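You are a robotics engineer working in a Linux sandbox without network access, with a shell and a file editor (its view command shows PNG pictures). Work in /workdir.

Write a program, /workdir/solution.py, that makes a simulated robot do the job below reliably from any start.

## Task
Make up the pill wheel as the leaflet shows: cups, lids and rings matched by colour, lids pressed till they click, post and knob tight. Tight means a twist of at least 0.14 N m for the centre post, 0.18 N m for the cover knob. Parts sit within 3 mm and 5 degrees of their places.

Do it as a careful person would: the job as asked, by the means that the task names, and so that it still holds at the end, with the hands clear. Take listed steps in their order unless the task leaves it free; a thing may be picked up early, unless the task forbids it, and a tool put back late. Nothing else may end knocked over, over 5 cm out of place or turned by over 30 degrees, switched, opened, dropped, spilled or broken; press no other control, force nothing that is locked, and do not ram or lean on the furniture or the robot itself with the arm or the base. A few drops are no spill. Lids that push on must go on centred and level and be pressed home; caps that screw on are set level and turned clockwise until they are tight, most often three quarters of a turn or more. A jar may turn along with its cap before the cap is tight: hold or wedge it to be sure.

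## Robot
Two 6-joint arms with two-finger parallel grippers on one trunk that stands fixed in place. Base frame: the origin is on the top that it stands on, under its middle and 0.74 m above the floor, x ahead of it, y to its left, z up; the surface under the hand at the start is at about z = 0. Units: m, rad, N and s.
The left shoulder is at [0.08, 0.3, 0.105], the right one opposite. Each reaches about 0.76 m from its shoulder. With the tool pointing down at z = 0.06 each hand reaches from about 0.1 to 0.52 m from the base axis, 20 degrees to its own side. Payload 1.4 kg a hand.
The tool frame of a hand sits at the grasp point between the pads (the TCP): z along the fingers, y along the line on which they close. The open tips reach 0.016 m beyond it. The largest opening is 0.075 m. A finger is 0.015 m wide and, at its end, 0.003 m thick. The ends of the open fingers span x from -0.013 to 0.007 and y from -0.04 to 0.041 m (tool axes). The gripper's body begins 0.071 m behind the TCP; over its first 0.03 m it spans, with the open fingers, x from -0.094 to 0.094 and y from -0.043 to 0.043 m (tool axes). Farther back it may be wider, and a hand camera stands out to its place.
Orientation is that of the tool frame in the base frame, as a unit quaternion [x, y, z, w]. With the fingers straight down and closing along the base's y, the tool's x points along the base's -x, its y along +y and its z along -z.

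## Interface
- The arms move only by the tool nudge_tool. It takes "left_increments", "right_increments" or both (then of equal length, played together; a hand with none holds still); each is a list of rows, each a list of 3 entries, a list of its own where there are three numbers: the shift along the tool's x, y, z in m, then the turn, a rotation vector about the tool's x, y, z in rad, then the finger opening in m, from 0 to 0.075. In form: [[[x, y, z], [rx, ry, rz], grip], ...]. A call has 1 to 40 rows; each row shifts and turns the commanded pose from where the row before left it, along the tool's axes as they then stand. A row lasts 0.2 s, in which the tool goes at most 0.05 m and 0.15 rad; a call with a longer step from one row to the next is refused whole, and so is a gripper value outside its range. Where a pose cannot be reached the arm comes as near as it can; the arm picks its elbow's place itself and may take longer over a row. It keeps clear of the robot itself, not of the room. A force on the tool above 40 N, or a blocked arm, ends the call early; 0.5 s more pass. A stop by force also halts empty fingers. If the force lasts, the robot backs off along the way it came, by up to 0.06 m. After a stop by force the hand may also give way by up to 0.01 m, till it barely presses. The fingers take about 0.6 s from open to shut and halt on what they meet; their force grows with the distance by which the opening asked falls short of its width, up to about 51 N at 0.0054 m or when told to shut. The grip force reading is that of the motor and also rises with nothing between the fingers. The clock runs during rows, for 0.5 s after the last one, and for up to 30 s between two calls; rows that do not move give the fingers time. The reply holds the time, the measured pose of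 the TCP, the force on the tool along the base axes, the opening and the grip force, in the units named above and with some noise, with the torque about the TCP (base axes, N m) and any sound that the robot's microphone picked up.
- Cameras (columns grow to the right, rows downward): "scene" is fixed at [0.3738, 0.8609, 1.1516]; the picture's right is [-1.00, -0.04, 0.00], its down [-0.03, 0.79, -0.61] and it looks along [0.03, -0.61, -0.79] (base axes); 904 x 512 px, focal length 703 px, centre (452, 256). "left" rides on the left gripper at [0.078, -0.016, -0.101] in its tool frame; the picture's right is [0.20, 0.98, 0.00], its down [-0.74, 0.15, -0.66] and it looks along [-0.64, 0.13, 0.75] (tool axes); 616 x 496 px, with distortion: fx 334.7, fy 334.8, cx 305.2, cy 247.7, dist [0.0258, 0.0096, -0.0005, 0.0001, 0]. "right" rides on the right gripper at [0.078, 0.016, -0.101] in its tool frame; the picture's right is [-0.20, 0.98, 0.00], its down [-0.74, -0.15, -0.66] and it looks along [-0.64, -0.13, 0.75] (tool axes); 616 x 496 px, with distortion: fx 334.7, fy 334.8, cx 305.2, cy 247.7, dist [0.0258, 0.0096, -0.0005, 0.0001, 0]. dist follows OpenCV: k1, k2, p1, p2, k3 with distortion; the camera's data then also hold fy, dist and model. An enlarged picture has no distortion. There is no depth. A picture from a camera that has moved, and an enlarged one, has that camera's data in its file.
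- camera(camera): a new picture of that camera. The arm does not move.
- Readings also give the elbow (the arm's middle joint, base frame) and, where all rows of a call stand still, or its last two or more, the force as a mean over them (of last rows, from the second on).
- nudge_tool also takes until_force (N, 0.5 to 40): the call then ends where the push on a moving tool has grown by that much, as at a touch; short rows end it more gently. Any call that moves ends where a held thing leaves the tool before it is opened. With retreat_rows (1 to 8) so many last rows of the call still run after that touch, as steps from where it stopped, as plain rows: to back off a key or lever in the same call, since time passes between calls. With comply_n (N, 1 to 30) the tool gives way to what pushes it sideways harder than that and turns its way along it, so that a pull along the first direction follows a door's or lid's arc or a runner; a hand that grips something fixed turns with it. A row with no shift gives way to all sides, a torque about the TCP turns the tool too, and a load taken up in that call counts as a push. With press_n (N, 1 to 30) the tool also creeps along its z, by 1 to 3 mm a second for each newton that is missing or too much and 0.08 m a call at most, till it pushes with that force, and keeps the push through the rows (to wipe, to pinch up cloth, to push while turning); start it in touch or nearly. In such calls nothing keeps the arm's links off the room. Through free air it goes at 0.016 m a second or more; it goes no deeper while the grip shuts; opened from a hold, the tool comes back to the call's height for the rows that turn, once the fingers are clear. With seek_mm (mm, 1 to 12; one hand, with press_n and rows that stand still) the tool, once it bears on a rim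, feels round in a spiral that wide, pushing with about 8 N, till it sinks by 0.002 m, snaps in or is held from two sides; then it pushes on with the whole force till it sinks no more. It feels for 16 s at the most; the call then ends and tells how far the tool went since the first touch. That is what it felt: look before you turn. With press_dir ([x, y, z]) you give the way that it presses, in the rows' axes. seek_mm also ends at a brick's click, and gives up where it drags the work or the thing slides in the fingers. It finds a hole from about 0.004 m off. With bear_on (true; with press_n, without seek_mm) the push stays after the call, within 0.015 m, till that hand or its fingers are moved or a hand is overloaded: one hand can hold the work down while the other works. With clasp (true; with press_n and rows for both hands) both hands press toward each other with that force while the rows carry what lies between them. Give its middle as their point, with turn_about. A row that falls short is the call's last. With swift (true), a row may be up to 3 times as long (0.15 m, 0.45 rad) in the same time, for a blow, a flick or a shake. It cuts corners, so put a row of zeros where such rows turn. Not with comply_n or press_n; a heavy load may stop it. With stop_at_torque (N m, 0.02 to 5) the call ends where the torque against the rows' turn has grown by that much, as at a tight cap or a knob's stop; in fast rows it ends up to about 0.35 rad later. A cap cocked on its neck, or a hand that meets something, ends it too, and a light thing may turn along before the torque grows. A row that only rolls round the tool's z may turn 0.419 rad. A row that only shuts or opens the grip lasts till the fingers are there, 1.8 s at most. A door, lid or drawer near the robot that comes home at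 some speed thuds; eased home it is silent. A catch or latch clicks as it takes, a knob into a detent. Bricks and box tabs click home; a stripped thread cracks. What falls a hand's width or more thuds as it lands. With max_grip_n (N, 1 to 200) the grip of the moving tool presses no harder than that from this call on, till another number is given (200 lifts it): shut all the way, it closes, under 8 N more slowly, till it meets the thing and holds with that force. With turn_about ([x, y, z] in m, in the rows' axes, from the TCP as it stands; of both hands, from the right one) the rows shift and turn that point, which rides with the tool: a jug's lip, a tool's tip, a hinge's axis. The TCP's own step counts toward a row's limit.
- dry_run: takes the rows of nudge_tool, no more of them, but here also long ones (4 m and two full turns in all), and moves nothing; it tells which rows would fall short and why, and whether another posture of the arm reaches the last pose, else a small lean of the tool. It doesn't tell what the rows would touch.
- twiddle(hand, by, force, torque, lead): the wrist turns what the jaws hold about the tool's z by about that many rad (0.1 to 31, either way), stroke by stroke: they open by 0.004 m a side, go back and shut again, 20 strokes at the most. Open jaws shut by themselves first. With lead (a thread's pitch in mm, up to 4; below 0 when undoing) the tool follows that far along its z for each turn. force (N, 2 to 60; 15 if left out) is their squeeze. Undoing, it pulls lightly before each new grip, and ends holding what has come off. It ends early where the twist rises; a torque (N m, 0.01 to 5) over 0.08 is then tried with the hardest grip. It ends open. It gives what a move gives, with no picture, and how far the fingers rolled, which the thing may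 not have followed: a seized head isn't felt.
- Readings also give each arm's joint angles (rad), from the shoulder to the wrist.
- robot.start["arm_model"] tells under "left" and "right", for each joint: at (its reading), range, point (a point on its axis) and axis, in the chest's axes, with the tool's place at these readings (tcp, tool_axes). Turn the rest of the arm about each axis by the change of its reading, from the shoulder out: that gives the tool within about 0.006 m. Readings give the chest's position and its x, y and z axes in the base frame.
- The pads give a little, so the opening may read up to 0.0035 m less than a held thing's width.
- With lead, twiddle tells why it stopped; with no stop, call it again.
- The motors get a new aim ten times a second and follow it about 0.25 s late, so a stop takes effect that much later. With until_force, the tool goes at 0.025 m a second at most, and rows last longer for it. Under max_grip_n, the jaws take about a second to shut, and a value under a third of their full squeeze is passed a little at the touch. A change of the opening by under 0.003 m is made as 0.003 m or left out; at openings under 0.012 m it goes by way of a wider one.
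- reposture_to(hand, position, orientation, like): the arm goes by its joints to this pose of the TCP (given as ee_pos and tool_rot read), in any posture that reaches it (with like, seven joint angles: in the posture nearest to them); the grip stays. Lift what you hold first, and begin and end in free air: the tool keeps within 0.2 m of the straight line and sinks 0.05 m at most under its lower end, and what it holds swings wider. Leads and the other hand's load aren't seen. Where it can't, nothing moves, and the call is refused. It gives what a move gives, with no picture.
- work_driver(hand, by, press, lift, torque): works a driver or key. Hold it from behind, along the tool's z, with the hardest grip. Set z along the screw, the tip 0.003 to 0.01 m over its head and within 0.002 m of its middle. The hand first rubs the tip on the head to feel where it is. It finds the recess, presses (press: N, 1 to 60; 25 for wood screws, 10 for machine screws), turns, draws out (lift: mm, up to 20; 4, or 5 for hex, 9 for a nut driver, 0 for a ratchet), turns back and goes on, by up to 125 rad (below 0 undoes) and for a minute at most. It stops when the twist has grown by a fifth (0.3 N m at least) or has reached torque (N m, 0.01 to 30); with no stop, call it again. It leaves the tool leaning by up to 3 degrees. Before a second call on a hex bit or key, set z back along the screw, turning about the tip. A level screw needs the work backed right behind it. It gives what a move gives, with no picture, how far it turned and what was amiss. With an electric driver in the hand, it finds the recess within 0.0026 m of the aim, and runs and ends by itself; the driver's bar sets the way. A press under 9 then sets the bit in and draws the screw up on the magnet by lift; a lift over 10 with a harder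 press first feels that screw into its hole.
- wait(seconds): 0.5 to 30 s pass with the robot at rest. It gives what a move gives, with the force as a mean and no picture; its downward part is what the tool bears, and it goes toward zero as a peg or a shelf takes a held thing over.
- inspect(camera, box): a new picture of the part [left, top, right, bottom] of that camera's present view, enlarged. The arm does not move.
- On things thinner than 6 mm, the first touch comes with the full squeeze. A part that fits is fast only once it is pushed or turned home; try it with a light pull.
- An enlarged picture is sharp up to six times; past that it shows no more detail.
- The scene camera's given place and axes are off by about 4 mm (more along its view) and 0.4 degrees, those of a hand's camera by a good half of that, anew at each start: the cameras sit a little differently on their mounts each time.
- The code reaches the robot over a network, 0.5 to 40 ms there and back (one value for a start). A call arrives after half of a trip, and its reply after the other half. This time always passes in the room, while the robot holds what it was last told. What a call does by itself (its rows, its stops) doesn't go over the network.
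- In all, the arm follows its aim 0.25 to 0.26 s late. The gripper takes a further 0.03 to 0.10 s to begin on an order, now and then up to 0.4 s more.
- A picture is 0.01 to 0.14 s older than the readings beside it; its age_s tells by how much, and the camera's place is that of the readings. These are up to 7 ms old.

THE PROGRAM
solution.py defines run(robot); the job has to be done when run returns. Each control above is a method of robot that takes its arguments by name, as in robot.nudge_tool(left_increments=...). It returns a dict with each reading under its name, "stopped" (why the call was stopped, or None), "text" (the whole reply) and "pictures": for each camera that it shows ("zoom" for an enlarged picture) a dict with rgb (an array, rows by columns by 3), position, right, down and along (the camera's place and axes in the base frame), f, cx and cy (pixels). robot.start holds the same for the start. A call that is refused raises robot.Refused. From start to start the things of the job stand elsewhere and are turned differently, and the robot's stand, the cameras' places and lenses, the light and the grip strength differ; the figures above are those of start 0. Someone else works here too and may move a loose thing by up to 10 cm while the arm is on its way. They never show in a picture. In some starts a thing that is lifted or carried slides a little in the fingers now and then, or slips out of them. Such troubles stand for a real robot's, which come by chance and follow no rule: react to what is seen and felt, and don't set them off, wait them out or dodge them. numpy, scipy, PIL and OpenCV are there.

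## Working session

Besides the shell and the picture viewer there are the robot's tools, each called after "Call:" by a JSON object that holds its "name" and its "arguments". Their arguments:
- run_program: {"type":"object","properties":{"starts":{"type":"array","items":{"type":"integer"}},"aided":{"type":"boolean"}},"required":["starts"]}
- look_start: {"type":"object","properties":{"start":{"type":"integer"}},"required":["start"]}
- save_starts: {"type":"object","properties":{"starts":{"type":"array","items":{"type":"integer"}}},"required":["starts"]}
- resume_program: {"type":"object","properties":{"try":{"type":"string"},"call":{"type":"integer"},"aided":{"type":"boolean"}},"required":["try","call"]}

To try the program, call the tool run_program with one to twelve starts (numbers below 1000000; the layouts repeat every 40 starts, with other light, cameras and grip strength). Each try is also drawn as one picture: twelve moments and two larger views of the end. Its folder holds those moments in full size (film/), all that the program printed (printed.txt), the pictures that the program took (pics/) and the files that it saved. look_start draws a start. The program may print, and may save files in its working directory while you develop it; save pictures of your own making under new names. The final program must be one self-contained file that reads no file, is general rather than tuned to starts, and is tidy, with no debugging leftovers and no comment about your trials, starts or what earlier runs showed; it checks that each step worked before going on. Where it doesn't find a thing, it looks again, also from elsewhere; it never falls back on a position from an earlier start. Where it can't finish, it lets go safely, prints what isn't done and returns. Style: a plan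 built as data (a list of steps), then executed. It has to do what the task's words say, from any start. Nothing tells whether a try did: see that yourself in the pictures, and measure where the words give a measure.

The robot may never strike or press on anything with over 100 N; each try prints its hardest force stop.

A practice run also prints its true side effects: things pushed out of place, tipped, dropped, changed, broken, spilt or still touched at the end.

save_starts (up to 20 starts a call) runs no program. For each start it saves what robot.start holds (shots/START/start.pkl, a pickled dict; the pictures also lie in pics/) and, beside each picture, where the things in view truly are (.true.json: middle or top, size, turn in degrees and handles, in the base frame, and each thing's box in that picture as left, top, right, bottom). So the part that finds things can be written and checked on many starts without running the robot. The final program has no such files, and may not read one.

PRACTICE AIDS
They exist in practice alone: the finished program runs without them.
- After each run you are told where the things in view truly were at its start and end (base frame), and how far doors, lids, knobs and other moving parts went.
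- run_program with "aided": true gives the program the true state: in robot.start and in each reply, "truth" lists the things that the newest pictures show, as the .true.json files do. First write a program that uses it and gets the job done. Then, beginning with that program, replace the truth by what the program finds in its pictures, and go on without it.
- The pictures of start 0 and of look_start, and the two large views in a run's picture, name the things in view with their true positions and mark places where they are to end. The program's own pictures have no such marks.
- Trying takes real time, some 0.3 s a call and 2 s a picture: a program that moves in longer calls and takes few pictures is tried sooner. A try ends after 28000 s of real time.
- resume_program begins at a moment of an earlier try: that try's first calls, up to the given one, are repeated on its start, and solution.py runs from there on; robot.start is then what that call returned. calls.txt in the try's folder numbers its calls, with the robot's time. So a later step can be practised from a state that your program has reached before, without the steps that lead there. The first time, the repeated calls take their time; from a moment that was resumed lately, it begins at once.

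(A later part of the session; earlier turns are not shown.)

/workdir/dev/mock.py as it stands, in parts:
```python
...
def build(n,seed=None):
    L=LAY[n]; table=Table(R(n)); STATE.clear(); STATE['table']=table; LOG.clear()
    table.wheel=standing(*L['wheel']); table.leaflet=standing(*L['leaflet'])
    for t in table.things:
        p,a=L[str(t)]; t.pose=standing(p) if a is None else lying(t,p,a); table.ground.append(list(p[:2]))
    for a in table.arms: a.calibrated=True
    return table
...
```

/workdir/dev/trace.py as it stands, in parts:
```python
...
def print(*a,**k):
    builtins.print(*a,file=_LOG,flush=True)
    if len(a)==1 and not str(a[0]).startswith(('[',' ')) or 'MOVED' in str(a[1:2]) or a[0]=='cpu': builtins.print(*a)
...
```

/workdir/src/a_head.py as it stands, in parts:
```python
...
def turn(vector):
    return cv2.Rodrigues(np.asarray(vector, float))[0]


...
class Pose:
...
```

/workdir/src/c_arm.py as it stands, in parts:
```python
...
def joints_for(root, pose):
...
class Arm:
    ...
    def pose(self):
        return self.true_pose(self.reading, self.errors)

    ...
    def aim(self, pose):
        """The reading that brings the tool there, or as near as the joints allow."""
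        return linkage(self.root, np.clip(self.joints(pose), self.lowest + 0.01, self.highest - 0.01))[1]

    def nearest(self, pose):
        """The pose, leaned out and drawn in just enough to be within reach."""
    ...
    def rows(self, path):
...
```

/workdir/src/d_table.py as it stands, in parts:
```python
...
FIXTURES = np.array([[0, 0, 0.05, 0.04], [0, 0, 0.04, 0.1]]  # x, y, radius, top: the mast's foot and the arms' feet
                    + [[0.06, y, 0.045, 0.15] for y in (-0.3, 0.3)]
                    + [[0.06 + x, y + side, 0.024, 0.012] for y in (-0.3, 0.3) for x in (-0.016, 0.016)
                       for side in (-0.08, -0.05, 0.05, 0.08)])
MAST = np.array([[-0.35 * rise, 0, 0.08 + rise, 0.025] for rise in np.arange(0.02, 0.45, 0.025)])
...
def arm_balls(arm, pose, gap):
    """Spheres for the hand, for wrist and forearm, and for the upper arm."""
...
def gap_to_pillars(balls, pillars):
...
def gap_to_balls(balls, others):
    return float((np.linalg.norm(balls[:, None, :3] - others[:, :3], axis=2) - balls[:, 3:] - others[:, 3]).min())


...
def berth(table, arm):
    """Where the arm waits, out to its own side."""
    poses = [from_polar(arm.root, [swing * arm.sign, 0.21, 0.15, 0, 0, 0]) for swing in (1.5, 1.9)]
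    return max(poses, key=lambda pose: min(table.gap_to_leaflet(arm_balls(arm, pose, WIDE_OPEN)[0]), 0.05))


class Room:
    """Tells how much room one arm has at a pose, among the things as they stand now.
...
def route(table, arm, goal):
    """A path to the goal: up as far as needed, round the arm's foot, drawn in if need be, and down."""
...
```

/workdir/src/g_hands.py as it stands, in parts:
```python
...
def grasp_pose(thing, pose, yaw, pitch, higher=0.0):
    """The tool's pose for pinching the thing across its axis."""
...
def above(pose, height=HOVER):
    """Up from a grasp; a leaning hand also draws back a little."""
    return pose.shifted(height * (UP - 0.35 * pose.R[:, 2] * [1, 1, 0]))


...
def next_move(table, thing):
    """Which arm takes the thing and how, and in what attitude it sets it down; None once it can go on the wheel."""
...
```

View /workdir/view/b.png

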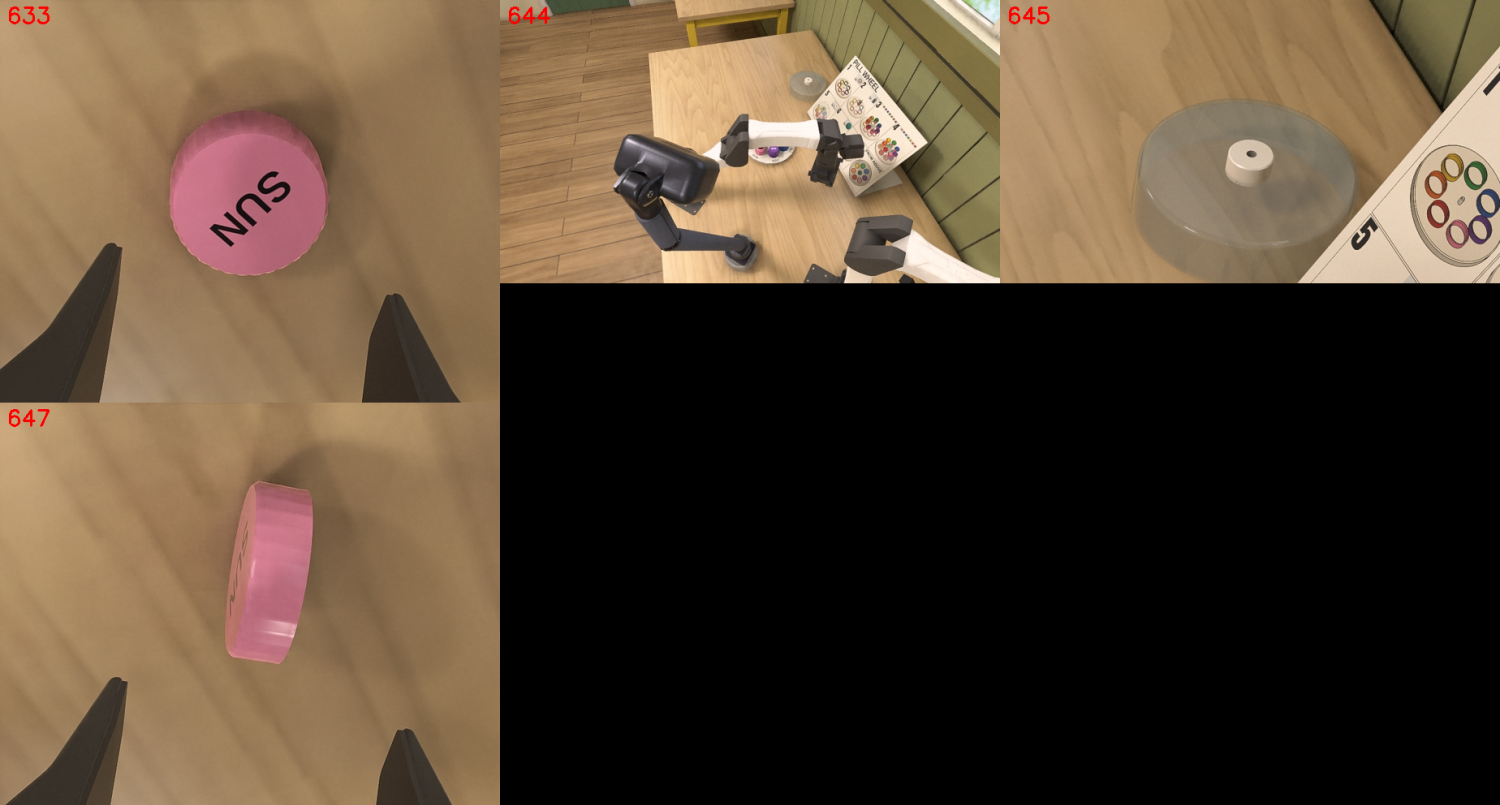

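View /workdir/view/a.png

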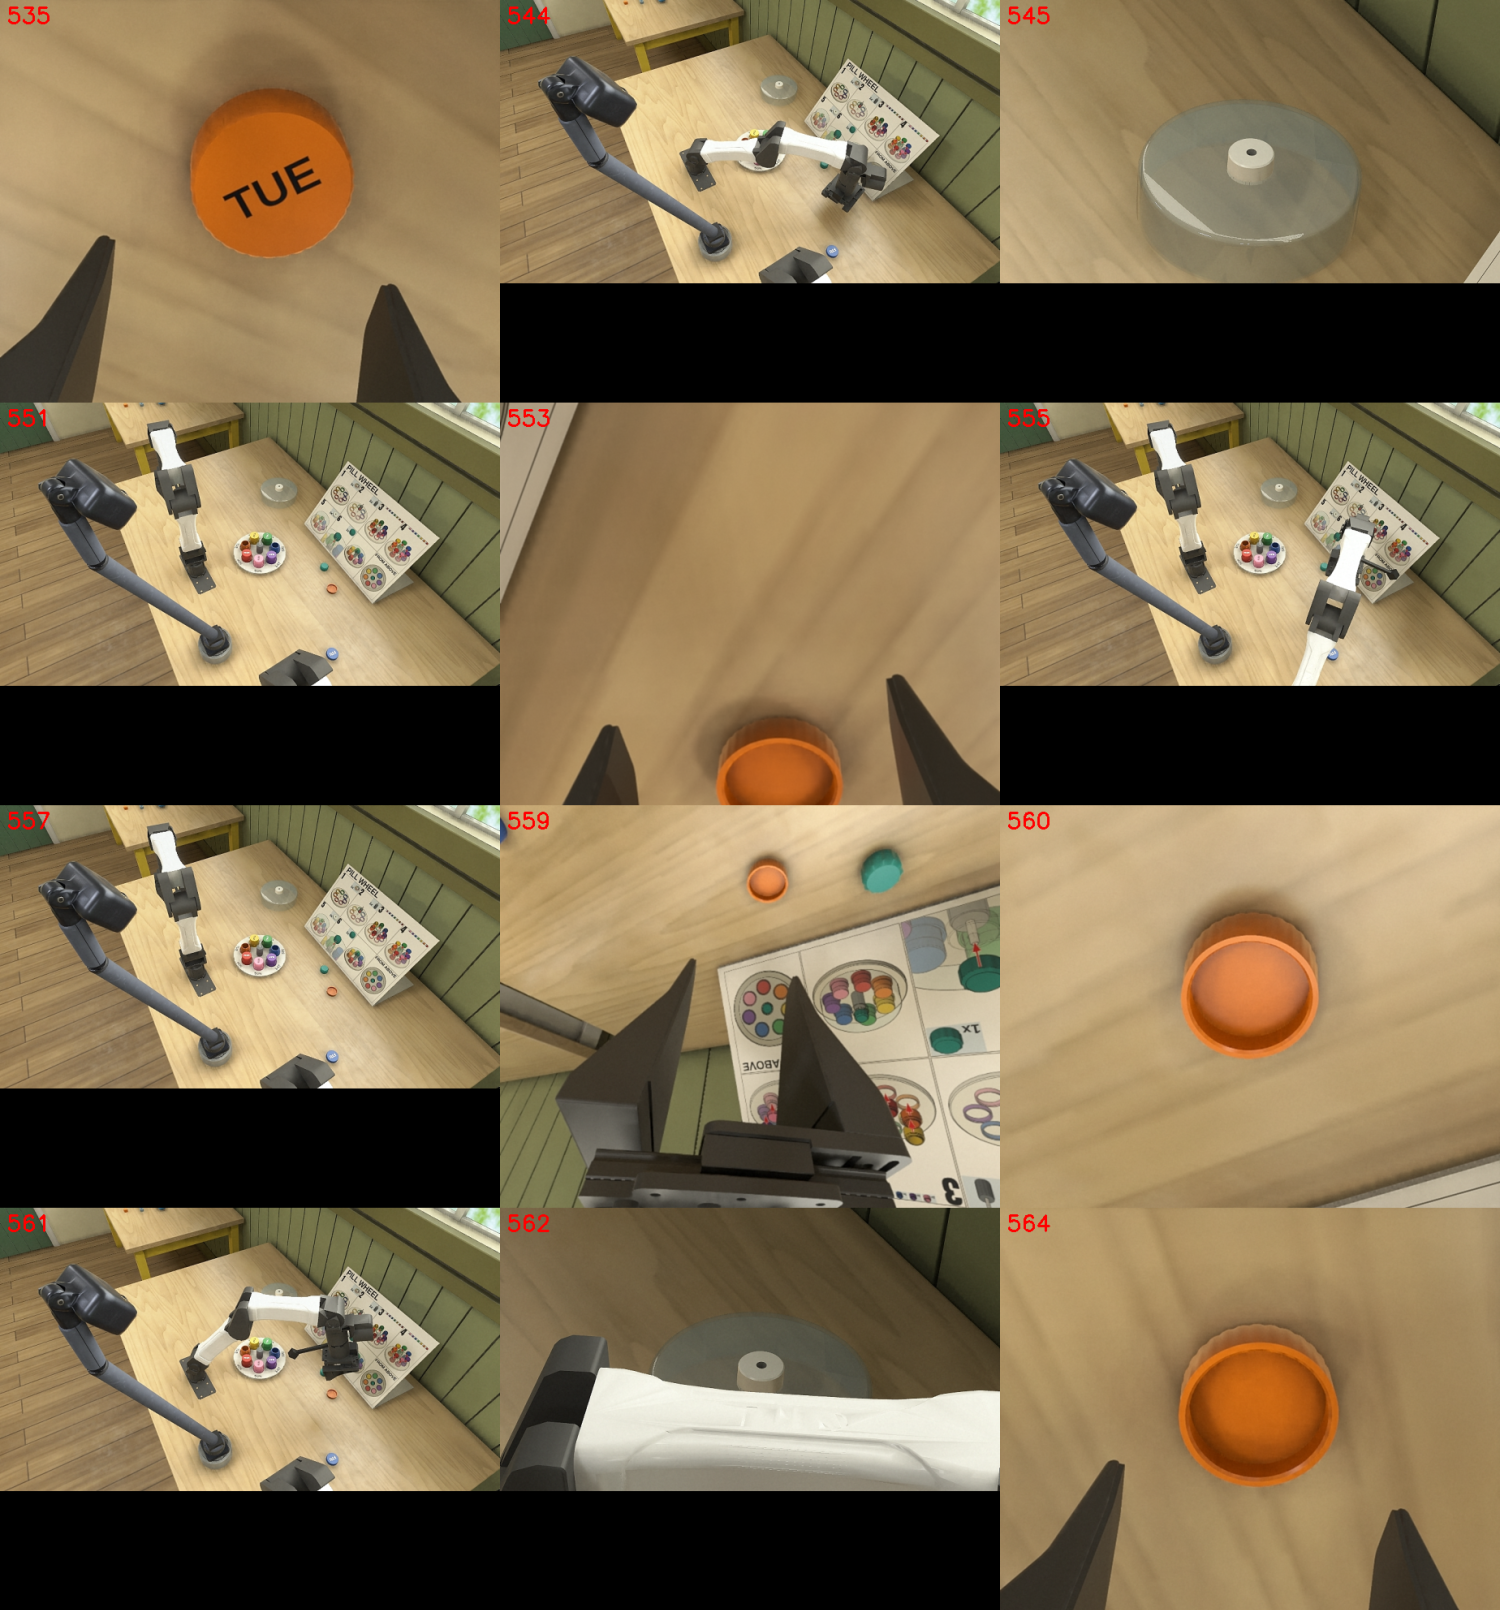

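```bash
cd /workdir && ls -t runs/021_start3/ck_* | head -3; cat > dev/m4.py <<'E'
import sys; sys.path.insert(0,'dev')
import mock; from mock import *
def pose_in(p): return None if p is None else Pose(np.array(p[0]),np.array(p[1]))
def from_ck(n,path):
    st=eval(open(path).read()); table=build(n); table.wheel=pose_in(st['wheel']); table.leaflet=pose_in(st['leaflet']); table.ground=st['ground']
    for t,(p,f) in zip(table.things,st['things']): t.pose=pose_in(p); t.fitted=f
    for a,d in zip(table.arms,st['arms']): a.errors=np.array(d['errors']); a.reading=a.aim(berth(table,a))
    return table
if __name__=='__main__':
    table=from_ck(3,sys.argv[1]); th=table.lids['blue']; arm,way,att=next_move(table,th); print(way,th.pose.p,table.left.errors[6:9],arm.errors[6:9])
    arm.gap=0.05; g=above(grasp_pose(th,th.pose,*way)); path=route(table,arm,arm.nearest(g)); rows=arm.rows(path); P=arm.reading
    room=Room(table,arm,right_now=True)
    for i,(s,r,_) in enumerate(rows):
        P=P@Pose(turn(r),np.array(s)); h,f,u=arm_balls(arm,P,0.05)
        if i>=60 or i%8==0: print(i+1,P.p,joints_for(arm.root,P),'mast %.3f self %.3f foot %.3f'%(gap_to_balls(np.vstack([h,f,u]),MAST),gap_to_balls(np.vstack([h,f[:2]]),u),gap_to_pillars(h,FIXTURES[2:4])),'cam',h[-1,:3])
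E
python dev/m4.py $(ls -t runs/021_start3/ck_* | head -1); sed -n '598,604p' runs/021_start3/calls.txt; python dev/sh.py 021_start3 2 606-607
```

```text
runs/021_start3/ck_purple_lid.txt
runs/021_start3/ck_orange_lid.txt
runs/021_start3/ck_green_lid.txt
(np.float64(8.383087095046188), 0.0, 0.0) [-0.04 -0.26  0.  ] [-0.    0.01 -0.  ] [-0.01  0.   -0.  ]
1 [ 0.1  -0.46  0.15] [-1.34 -0.22  1.69  1.47 -0.01 -0.12] mast 0.236 self 0.050 foot 0.101 cam [ 0.11 -0.37  0.26]
9 [ 0.2  -0.36  0.13] [-0.44 -0.26  1.8   1.4  -0.   -0.19] mast 0.236 self 0.048 foot 0.082 cam [ 0.15 -0.3   0.24]
17 [ 0.18 -0.23  0.11] [ 0.44 -0.34  1.92  1.35  0.   -0.25] mast 0.224 self 0.040 foot 0.061 cam [ 0.09 -0.23  0.22]
25 [ 0.07 -0.19  0.09] [ 1.35 -0.44  2.06  1.31  0.   -0.34] mast 0.110 self 0.034 foot 0.042 cam [ 0.01 -0.25  0.2 ]
33 [-0.02 -0.25  0.07] [ 2.32 -0.54  2.18  1.28  0.   -0.49] mast 0.099 self 0.017 foot 0.024 cam [-0.01 -0.33  0.18]
598 910.2 s camera
599 919.2 s nudge_tool
600 926.6 s nudge_tool
601 927.3 s nudge_tool
602 928.1 s nudge_tool
603 928.8 s nudge_tool
604 930.1 s nudge_tool
```

View /workdir/view/a.png

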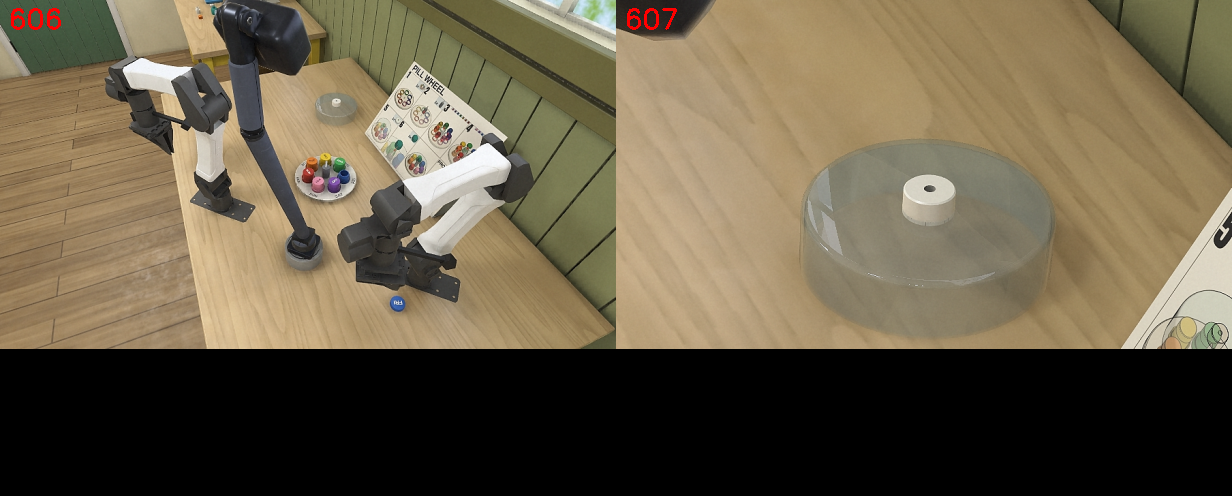

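```bash
cd /workdir; wc -l src/*.py; cat src/a_head.py src/b_view.py src/c_arm.py
```

```text
  106 src/a_head.py
  213 src/b_view.py
  192 src/c_arm.py
  250 src/d_table.py
  180 src/e_survey.py
  178 src/f_sight.py
  199 src/g_hands.py
  153 src/h_fit.py
   87 src/i_plan.py
 1558 total
"""Makes up the pill wheel: post, cups, lids, cover and knob, in the leaflet's order.

The left hand assembles with its fingers upright. Things beyond that reach are
first fetched to a free spot, by the right hand or by the leaning left hand.
Every grasp and every fit is lined up and checked with the hand's own camera.
"""
import itertools
from dataclasses import dataclass
from functools import cached_property, lru_cache

import cv2
import numpy as np
from scipy.optimize import least_squares
from scipy.spatial import ConvexHull
from scipy.spatial.transform import Rotation

# The kit. Outlines are solids of revolution: (radius, height) of each rim, in metres.
COLOURS = ("red", "orange", "yellow", "green", "blue", "purple", "pink")  # clockwise
DECK = 0.014
RING_CIRCLE = 0.058
DISC = ((0.1, 0.0), (0.1, 0.0125), (0.0985, DECK))
RING = ((0.021, DECK), (0.021, DECK + 0.009))
STUD_TOP = 0.025
POST_BODY, POST_TOP = 0.042, 0.068
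COVER_RADIUS, COVER_ROOF = 0.085, 0.042
SEAT_HEIGHTS = {"post": DECK, "cup": DECK, "lid": DECK + 0.0215, "cover": DECK + 0.002, "knob": DECK + 0.059}
SHAPES = {
    "cup": ((0.015, 0.0), (0.01735, 0.002), (0.0174, 0.0215), (0.0156, 0.0265), (0.0152, 0.028)),
    "lid": ((0.0178, 0.0), (0.0176, 0.0103), (0.0167, 0.0113)),
    "knob": ((0.0143, 0.0), (0.0147, 0.014), (0.012, 0.018)),
    "post": ((0.0126, 0.0), (0.0124, POST_BODY)),
    "cover": ((0.0169, 0.04), (0.0169, 0.0558), (0.016, 0.057)),
}
HUES = {  # first hue, last hue, least and greatest saturation
    "red": (-6, 16, 0.52, 1.0), "orange": (16, 34, 0.62, 1.0), "yellow": (37, 62, 0.6, 1.0),
    "green": (85, 148, 0.25, 1.0), "teal": (150, 192, 0.25, 1.0), "blue": (198, 245, 0.25, 1.0),
    "purple": (250, 308, 0.22, 1.0), "pink": (312, 370, 0.13, 0.56),
}

UP = np.array([0.0, 0.0, 1.0])
FINGERS_DOWN = np.diag([-1.0, 1.0, -1.0])


class Trouble(Exception):
    """A step did not come out as it should."""


def turn(vector):
    return cv2.Rodrigues(np.asarray(vector, float))[0]


def turn_vector(matrix):
    return Rotation.from_matrix(matrix).as_rotvec()


def heading(angle):
    return np.array([np.cos(angle), np.sin(angle), 0.0])


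def bearing(vector):
    return np.arctan2(vector[1], vector[0])


def wrap(angle):
    return (angle + np.pi) % (2 * np.pi) - np.pi


def span(a, b):
    """Distance between two places, seen from above."""
    return float(np.hypot(a[0] - b[0], a[1] - b[1]))


@dataclass
class Pose:
    R: np.ndarray
    p: np.ndarray

    def __matmul__(self, other):
        if isinstance(other, Pose):
            return Pose(self.R @ other.R, self.R @ other.p + self.p)
        return np.asarray(other, float) @ self.R.T + self.p

    def inverse(self):
        return Pose(self.R.T, -self.R.T @ self.p)

    def shifted(self, by):
        return Pose(self.R, self.p + by)

    @property
    def tilt(self):
        return float(np.arccos(np.clip(self.R[2, 2], -1, 1)))


def standing(place, yaw=0.0):
    return Pose(turn(UP * yaw), np.array(place, float))


def facing(yaw, pitch=0.0):
    """Tool axes with a level closing line, the fingers leaning toward yaw by pitch."""
    return turn(UP * yaw) @ turn([0, -pitch, 0]) @ FINGERS_DOWN


def ring_place(colour):
    return RING_CIRCLE * heading(-2 * np.pi * COLOURS.index(colour) / len(COLOURS))


# ---------------------------------------------------------------- pictures

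class View:
    """A picture without distortion, and the pose of the camera that took it."""

    def __init__(self, picture):
        self.focal = np.array([picture["f"], picture.get("fy", picture["f"])], float)
        self.centre = np.array([picture["cx"], picture["cy"]], float)
        self.K = np.array([[self.focal[0], 0, self.centre[0]], [0, self.focal[1], self.centre[1]], [0, 0, 1]])
        rgb = np.ascontiguousarray(picture["rgb"])
        if "dist" in picture:
            rgb = cv2.undistort(rgb, self.K, np.array(picture["dist"], float))
        axes = np.array([picture["right"], picture["down"], picture["along"]], float).T
        self.pose = Pose(Rotation.from_matrix(axes).as_matrix(), np.array(picture["position"], float))
        self.size = np.array(rgb.shape[1::-1])
        self.rgb = rgb.astype(np.float32) / 255
        self.light = self.rgb ** 2.2
        self.tone = cv2.transform(np.log(self.rgb + 0.08), np.array([[1, -1, 0], [0, -1, 1], [0.13, 0.13, 0.13]]))
        smooth = cv2.GaussianBlur(self.rgb, (0, 0), 0.8)
        self.hue, self.sat, self.val = cv2.split(cv2.cvtColor(smooth, cv2.COLOR_RGB2HSV))
        wood = (self.hue > 26) & (self.hue < 47) & (self.sat > 0.24) & (self.sat < 0.6) & (self.val > 0.35)
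        enough = wood.mean() > 0.03
        self.wood_val = float(np.percentile(self.val[wood], 60)) if enough else float(np.median(self.val))
        self.wood_sat = float(np.median(self.sat[wood])) if enough else 0.38
        self.masks = {"wood": wood.astype(np.float32)}

    def project(self, points):
        local = (np.asarray(points, float) - self.pose.p) @ self.pose.R
        return local[..., :2] / np.maximum(local[..., 2:], 1e-3) * self.focal + self.centre

    def scale(self, point):
        """Pixels to a metre at that point."""
        return self.focal[0] / max((point - self.pose.p) @ self.pose.R[:, 2], 1e-3)

    def shows(self, point, margin=0.0):
        """Whether the point, with this many metres round it, is inside the picture."""
        pixel, rim = self.project(point), margin * self.scale(point)
        return bool((pixel > rim).all() and (pixel < self.size - rim).all())

    def mask(self, paint):
        """How well each pixel agrees with a paint, from 0 to 1."""
        if paint not in self.masks:
            value = self.val / self.wood_val
            if paint in HUES:
                first, last, least, most = HUES[paint]
                found = ((self.hue - first) % 360 < last - first) & (self.sat > least) & (self.sat <= most) & (value > 0.14)
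            elif paint.startswith("pale"):
                first, last = HUES[paint.split()[1]][:2]
                found = ((self.hue - first + 8) % 360 < last - first + 16) & (self.sat > 0.08)
            elif paint == "grey":
                found = np.clip((0.85 - self.sat / self.wood_sat) / 0.3, 0, 1) * (value > 0.3) * (value < 1.0)
            elif paint == "clear":
                found = np.clip((0.85 - self.sat / self.wood_sat) / 0.3, 0, 1) * (value > 0.45)
            elif paint == "paper":
                found = (self.sat < 0.55 * self.wood_sat) & (value > 0.6)
            elif paint == "white":
                whiteness = self.val * (1 - self.sat)
                found = np.clip((whiteness / np.median(whiteness) - 1.1) / 0.2, 0, 1)
            else:
                found = (value < 0.48) & (self.sat < 0.4)
            self.masks[paint] = found.astype(np.float32)
        return self.masks[paint]


class Camera:
    def __init__(self, robot, name):
        self.robot, self.name = robot, name
        first = View(robot.start["pictures"][name])
        self.given, self.focal, self.centre, self.size = first.pose, first.focal, first.centre, first.size

    def view(self, pose, at=None, radius=0.04):
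        """A new picture; enlarged round a point, if one is named, as seen from the camera's pose."""
        if at is None:
            return View(self.robot.camera(camera=self.name)["pictures"][self.name])
        local = pose.inverse() @ at
        depth = max(local[2], 0.03)
        half = self.size * np.clip(radius * self.focal[0] * np.linalg.norm(local) / depth ** 2 / self.size[1], 1 / 12, 0.5)
        middle = np.clip(local[:2] / depth * self.focal + self.centre, half, self.size - half)
        box = np.concatenate([middle - half, middle + half]).round().tolist()
        return View(self.robot.inspect(camera=self.name, box=box)["pictures"]["zoom"])

    def look(self, at=None, radius=0.04):
        return self.view(self.given, at, radius)


def sample(image, pixels):
    grid = np.asarray(pixels, np.float32)
    rows = grid.reshape(-1, grid.shape[-2], 2)
    return cv2.remap(image, rows, None, cv2.INTER_LINEAR).reshape(grid.shape[:-1] + image.shape[2:])


def rims(shape, place=(0.0, 0.0, 0.0), count=60):
    angles = np.linspace(0, 2 * np.pi, count, endpoint=False)
    circle = np.stack([np.cos(angles), np.sin(angles), 0 * angles], 1)
    return np.concatenate([circle * radius + UP * height for radius, height in shape]) + place


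def silhouette(view, pose, points):
    pixels = view.project(pose @ points).astype(np.float32)
    order = cv2.convexHull(pixels, returnPoints=False)[:, 0]
    return points[order], pixels[order]


def outline(view, pose, points, count=64):
    """Evenly spaced points on a convex solid's outline, their pixels and outward normals."""
    corners, pixels = silhouette(view, pose, points)
    sides = np.roll(pixels, -1, 0) - pixels
    lengths = np.linalg.norm(sides, axis=1) + 1e-9
    ends = np.cumsum(lengths)
    along = (np.arange(count) + 0.5) * ends[-1] / count
    side = np.searchsorted(ends, along)
    part = (1 - (ends[side] - along) / lengths[side])[:, None]
    spots = corners[side] * (1 - part) + np.roll(corners, -1, 0)[side] * part
    seen = view.project(pose @ spots)
    normals = sides[side][:, ::-1] * [1, -1] / lengths[side][:, None]
    normals *= np.sign(((seen - pixels.mean(0)) * normals).sum(1))[:, None]
    return spots, seen, normals


def paint_tone(view, paint, pixels):
    """The colour that a paint has within this outline, or None if it isn't there."""
    left, top = np.clip(pixels.min(0), 0, view.size).astype(int)
    right, bottom = np.clip(pixels.max(0) + 1, 0, view.size).astype(int)
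    inside = np.zeros((bottom - top, right - left), np.uint8)
    if inside.size:
        cv2.fillConvexPoly(inside, (pixels - [left, top]).astype(np.int32), 1)
    tones = view.tone[top:bottom, left:right][inside * view.mask(paint)[top:bottom, left:right] > 0.5]
    return np.median(tones, axis=0) if len(tones) > 10 else None


def edge_offsets(view, paint, pixels, normals, reach):
    """How far along each normal the paint ends; nan where it doesn't, or where a finger hides it."""
    tone = paint_tone(view, paint, pixels)
    if tone is None:
        return np.full(len(pixels), np.nan)
    steps = np.arange(-reach - 5, reach + 5.1, 0.5)
    line = pixels[:, None] + normals[:, None] * steps[:, None]
    unlike = np.square(sample(view.tone, line) - tone).sum(2)
    total = np.cumsum(1 - np.minimum(unlike / max(np.percentile(unlike[:, -4:].mean(1), 45), 0.01), 1), 1)
    fall = (2 * total[:, 7:-7] - total[:, :-14] - total[:, 14:]) / 7
    near = 1 - 0.4 * (steps[7:-7] / (reach + 2)) ** 2
    best = np.argmax(fall * near, 1)
    rough = steps[7:-7][best] + 0.25
    change = np.square(np.diff(sample(view.light, line), axis=1)).sum(2) + 1e-12
    middles = steps[:-1] + 0.25
    for width in (2.0, 1.5):
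        weight = change * np.exp(-0.5 * ((middles - rough[:, None]) / width) ** 2)
        rough = (weight * middles).sum(1) / weight.sum(1)
    beyond = pixels + normals * (rough[:, None] + 4)
    good = ((beyond > 6) & (beyond < view.size - 6)).all(1) & (fall[np.arange(len(best)), best] > 0.2)
    return np.where(good & (sample(view.mask("dark"), beyond) < 0.5), rough, np.nan)


def fit(view, solids, guess, slack, sway, hidden_by=()):
    """Pulls the outlines of painted solids onto the picture's edges.

    slack (m) and sway (rad) say how far off the guess may be; hidden_by lists pixel
    polygons where no edge is to be taken. Returns the pose and the share of the
    outline that lies on an edge.
    """
    middle = np.mean([points.mean(0) for _, points in solids], 0)
    pose, share = guess, 0.0
    widest = max(3.0, min(40.0, np.max(slack) * view.scale(guess @ middle)))
    looseness = np.concatenate([np.broadcast_to(slack, 3), np.broadcast_to(sway, 3)])
    for reach in (widest, 0.6 * widest + 1, 0.25 * widest + 2, 3.0, 2.5):
        shapes = [(paint, silhouette(view, pose, points)[1]) for paint, points in solids]
        found, count = [], 0
        for index, (paint, points) in enumerate(solids):
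            spots, pixels, normals = outline(view, pose, points)
            covers = [s for i, (p, s) in enumerate(shapes) if p == paint and i != index] + list(hidden_by)
            free = np.array([all(cv2.pointPolygonTest(c, tuple(map(float, u)), True) < -3 for c in covers) for u in pixels])
            offsets = edge_offsets(view, paint, pixels, normals, reach)
            good = free & np.isfinite(offsets)
            count += free.sum()
            found.append((spots[good], (pixels + normals * offsets[:, None])[good], normals[good]))
        spots, edges, normals = (np.concatenate(column) for column in zip(*found))
        if len(spots) < 12:
            return guess, 0.0
        for _ in range(4):
            world, pivot = pose @ spots, pose @ middle
            miss = ((view.project(world) - edges) * normals).sum(1)
            pull = np.stack([((view.project(world + 1e-5 * axis) - edges) * normals).sum(1) - miss for axis in np.eye(3)], 1) / 1e-5
            slopes = np.hstack([pull, np.cross(world - pivot, pull)])
            weights = 1 / (1 + (miss / (0.3 * reach)) ** 2) / max(4.0, 0.1 * reach ** 2)
            moved = np.concatenate([pivot - guess @ middle, turn_vector(pose.R @ guess.R.T)])
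            normal = slopes.T @ (slopes * weights[:, None]) + np.diag(looseness ** -2.0)
            step = -np.linalg.solve(normal, slopes.T @ (weights * miss) + moved * looseness ** -2.0)
            R = turn(step[3:]) @ pose.R
            pose = Pose(R, pivot + step[:3] - R @ middle)
        share = float(np.sum(np.abs(miss) < 1.0 + 0.00025 * view.scale(pivot))) / max(count, 1)
    return pose, share


def match(view, paint, points, guess, slack):
    """Slides a solid's silhouette over the picture; returns the pose where it agrees best, and how well."""
    middle = guess @ points.mean(0)
    at = view.project(middle)
    shape = silhouette(view, guess, points)[1] - at
    shrink = min(1.0, 14 / np.abs(shape).max())
    body = np.zeros((45, 45), np.uint8)
    cv2.fillConvexPoly(body, np.round(shape * shrink + 22).astype(np.int32), 1)
    band = cv2.dilate(body, np.ones((9, 9), np.uint8)) - body
    kernel = (body / body.sum() - 0.7 * band / band.sum()).astype(np.float32)
    small = cv2.resize(view.mask(paint), None, fx=shrink, fy=shrink, interpolation=cv2.INTER_AREA)
    score = cv2.filter2D(small, -1, kernel, borderType=cv2.BORDER_CONSTANT)
    pixels = (np.stack(np.indices(score.shape)[::-1], -1) + 0.5) / shrink - 0.5
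    score[np.linalg.norm(pixels - at, axis=2) > slack * view.scale(middle) + 1 / shrink] = -1
    best = np.unravel_index(np.argmax(score), score.shape)
    shift = view.pose.R[:, :2] @ (pixels[best] - at) / view.scale(middle)
    ray = (middle + shift - view.pose.p) / np.linalg.norm(middle + shift - view.pose.p)
    return guess.shifted(shift + ray * np.clip(shift[2] / max(-ray[2], 0.1), -slack, slack)), float(score[best])


# ---------------------------------------------------------------- arms

UPPER_ARM, FOREARM, WRIST_LINK = 0.264, 0.2522, 0.074
SHOULDER_OUT, SHOULDER_UP, ELBOW_BEND = 0.02, 0.105, 0.2404
CRANK = np.array([0.044, 0.0, 0.1664])  # from the grasp point to the wrist
WIDE_OPEN = 0.075
STILL = [0.0, 0.0, 0.0]
# What an arm's readings may be off by: joint zeros, place and slant of its foot, droop of the wrist, camera mount.
ERROR_SPREAD = np.array([0.02] * 3 + [0.05] * 3 + [0.015] * 3 + [0.008] * 2 + [0.02] * 2 + [0.004] * 3)


def linkage(root, joints):
    """Shoulder, elbow, forearm's end and wrist, and the pose of the tool."""
    swing, lift, elbow, nod, lean, roll = joints
    out = heading(swing)
    pitch = np.pi - ELBOW_BEND - lift - elbow - nod
    links = [root + SHOULDER_OUT * out + SHOULDER_UP * UP]
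    for length, slope in ((UPPER_ARM, lift), (FOREARM, lift + elbow), (WRIST_LINK, np.pi - pitch)):
        links.append(links[-1] + length * (np.sin(slope) * out + np.cos(slope) * UP))
    axes = wrist_axes(swing, pitch, lean, roll)
    return np.array(links), Pose(axes @ FINGERS_DOWN, links[-1] - axes @ CRANK)


def wrist_axes(swing, pitch, lean, roll):
    return turn(UP * swing) @ turn([0, -pitch, 0]) @ turn([lean, 0, 0]) @ turn(UP * roll)


def to_polar(root, pose):
    """Swing and radius of the wrist, height of the grasp point, and the hand's pitch, lean and roll."""
    axes = pose.R @ FINGERS_DOWN
    wrist = pose.p + axes @ CRANK - root
    local = turn(-UP * bearing(wrist)) @ axes
    return np.array([bearing(wrist), np.hypot(wrist[0], wrist[1]), pose.p[2], np.arctan2(-local[0, 2], local[2, 2]),
                     -np.arcsin(np.clip(local[1, 2], -1, 1)), np.arctan2(local[1, 0], local[1, 1])])


def from_polar(root, polar):
    swing, radius, height, pitch, lean, roll = polar
    axes = wrist_axes(swing, pitch, lean, roll)
    place = root + radius * heading(swing) - axes @ CRANK
    return Pose(axes @ FINGERS_DOWN, np.array([place[0], place[1], height]))


def joints_for(root, pose):
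    swing, radius, height, pitch, lean, roll = to_polar(root, pose)
    out = radius - WRIST_LINK * np.sin(pitch) - SHOULDER_OUT
    up = height + (pose.R @ FINGERS_DOWN @ CRANK)[2] + WRIST_LINK * np.cos(pitch) - SHOULDER_UP
    stretch = (out ** 2 + up ** 2 - UPPER_ARM ** 2 - FOREARM ** 2) / (2 * UPPER_ARM * FOREARM)
    elbow = np.arccos(np.clip(stretch, -1, 1))
    lift = np.arctan2(out, up) - np.arctan2(FOREARM * np.sin(elbow), UPPER_ARM + FOREARM * np.cos(elbow))
    return np.array([swing, lift, elbow, np.pi - ELBOW_BEND - pitch - lift - elbow, lean, roll])


def joint_errors(joints, errors):
    pitch = np.pi - ELBOW_BEND - joints[1:4].sum()
    return errors[:6] + [0, 0, 0, errors[11] * np.sin(pitch), errors[12] * np.sin(joints[4]), 0]


class Arm:
    """One arm. Its poses are true ones; what the motors read is corrected by the calibration."""

    def __init__(self, robot, side):
        self.robot, self.side = robot, side
        self.sign = 1 if side == "left" else -1
        self.root = np.array([0.06, 0.3 * self.sign, 0.0])
        back, inward = 2.58, 3.02
        self.lowest = np.array([-inward if self.sign > 0 else -back, -1.53, 0.1, -1.53, -1.53, -2.05])
        self.highest = np.array([back if self.sign > 0 else inward, 2.05, 2.8, 1.53, 1.53, 2.05])
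        self.errors = np.zeros(len(ERROR_SPREAD))
        self.calibrated = False
        self.gap = WIDE_OPEN
        self.load = self.hold = None  # the thing in the hand, and its pose in the tool's axes
        self.hold_as_seen = None
        self.clicked = False
        self.note(robot.start)
        self.camera = Camera(robot, side)
        self.mount = self.reading.inverse() @ self.camera.given
        self.mount_shift = np.zeros(3)

    def note(self, reply):
        self.reply = reply
        self.reading = Pose(Rotation.from_quat(reply[self.side + "_tool_rot"]).as_matrix(),
                            np.array(reply[self.side + "_ee_pos"], float))
        self.opening = reply[self.side + "_opening"]

    def foot(self, errors):
        slant = turn([errors[9], errors[10], 0])
        return Pose(slant, self.root - slant @ self.root + errors[6:9])

    def true_pose(self, reading, errors):
        joints = joints_for(self.root, reading)
        return self.foot(errors) @ linkage(self.root, joints + joint_errors(joints, errors))[1]

    def lens(self, errors):
        """The camera's pose in the tool's axes."""
        return Pose(turn(errors[13:16]) @ self.mount.R, self.mount.p + self.mount_shift)

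    @property
    def pose(self):
        return self.true_pose(self.reading, self.errors)

    def joints(self, pose):
        """What the joints have to read for the tool to be there."""
        true = joints_for(self.root, self.foot(self.errors).inverse() @ pose)
        return true - joint_errors(true - joint_errors(true, self.errors), self.errors)

    def reserve(self, pose):
        """How far the nearest joint stays from its stop, in rad; negative beyond reach."""
        read = self.joints(pose)
        both = np.array([read, read + joint_errors(read, self.errors)])
        return float(min((both - self.lowest).min(), (self.highest - both).min()))

    def aim(self, pose):
        """The reading that brings the tool there, or as near as the joints allow."""
        return linkage(self.root, np.clip(self.joints(pose), self.lowest + 0.01, self.highest - 0.01))[1]

    def nearest(self, pose):
        """The pose, leaned out and drawn in just enough to be within reach."""
        out = heading(bearing(pose.p - self.root))
        for lean in np.arange(0.0, 0.7, 0.025):
            eased = Pose(turn(np.cross(out, UP) * lean) @ pose.R, pose.p - 0.05 * lean * out)
            if self.reserve(eased) > 0.035:
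                return eased
        return self.true_pose(self.aim(pose), self.errors)

    def rows(self, path):
        rows, last = [], self.reading
        for pose in path:
            aim = self.aim(pose)
            for between in line(last, aim, 0.045, 0.14):
                step = last.inverse() @ between
                rows.append([step.p.tolist(), turn_vector(step.R).tolist(), self.gap])
                last = between
        return rows

    def play(self, rows, **options):
        """Runs the rows; tells whether they ended in the way that the options ask for."""
        for first in range(0, len(rows), 40):
            self.note(self.robot.nudge_tool(**{self.side + "_increments": rows[first:first + 40]}, **options))
            self.clicked |= any(sound in self.reply["text"] for sound in ("snap", "click"))
            if self.reply["stopped"]:
                if "seek_mm" in options or "stop_at_torque" in options and "torque" in self.reply["stopped"]:
                    return True
                raise Trouble(f"the {self.side} arm {self.reply['stopped']}")
            if "out of reach" in self.reply["text"]:
                break
        return False

    def pause(self, count=1):
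        return [[STILL, STILL, self.gap]] * count

    def follow(self, path, **options):
        return self.play(self.rows(path) + self.pause(), **options)

    def move(self, goal, pace=0.02, **options):
        return self.follow(line(self.pose, goal, pace, 0.12), **options)

    def settle(self, goal, within=0.001, tries=4):
        """Nudges the trailing joints on until the tool is at the goal; tells whether it got there."""
        for attempt in range(tries + 1):
            miss = self.pose.inverse() @ goal
            if np.linalg.norm(miss.p * [1, 1, 0.6]) < within and np.linalg.norm(turn_vector(miss.R)) < 20 * within:
                return True
            if attempt < tries:
                self.move(goal)
        return False

    def press(self, force, depth=0.012, **options):
        """Creeps straight down, by about that depth at most, until it pushes with that force."""
        return self.play(self.pause(3 + int(depth / 0.0024)), press_n=force, press_dir=(self.pose.R.T @ -UP).tolist(), **options)

    def jaws(self, gap, **options):
        self.gap = float(np.clip(gap, 0, WIDE_OPEN))
        self.play(self.pause(3), **options)

    def grips(self, thing):
        return -0.006 < self.opening - thing.width < 0.002

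    def look(self, at=None, radius=0.04):
        view = self.camera.view(self.pose @ self.lens(self.errors), at, radius)
        self.reading = view.pose @ self.mount.inverse()
        view.pose = self.pose @ self.lens(self.errors)
        return view


def line(start, end, pace, twist):
    """Poses in even steps after start, up to end."""
    shift, swivel = end.p - start.p, turn_vector(end.R @ start.R.T)
    count = int(max(np.linalg.norm(shift) / pace, np.linalg.norm(swivel) / twist)) + 1
    return [Pose(turn(swivel * k / count) @ start.R, start.p + shift * k / count) for k in range(1, count + 1)]
```

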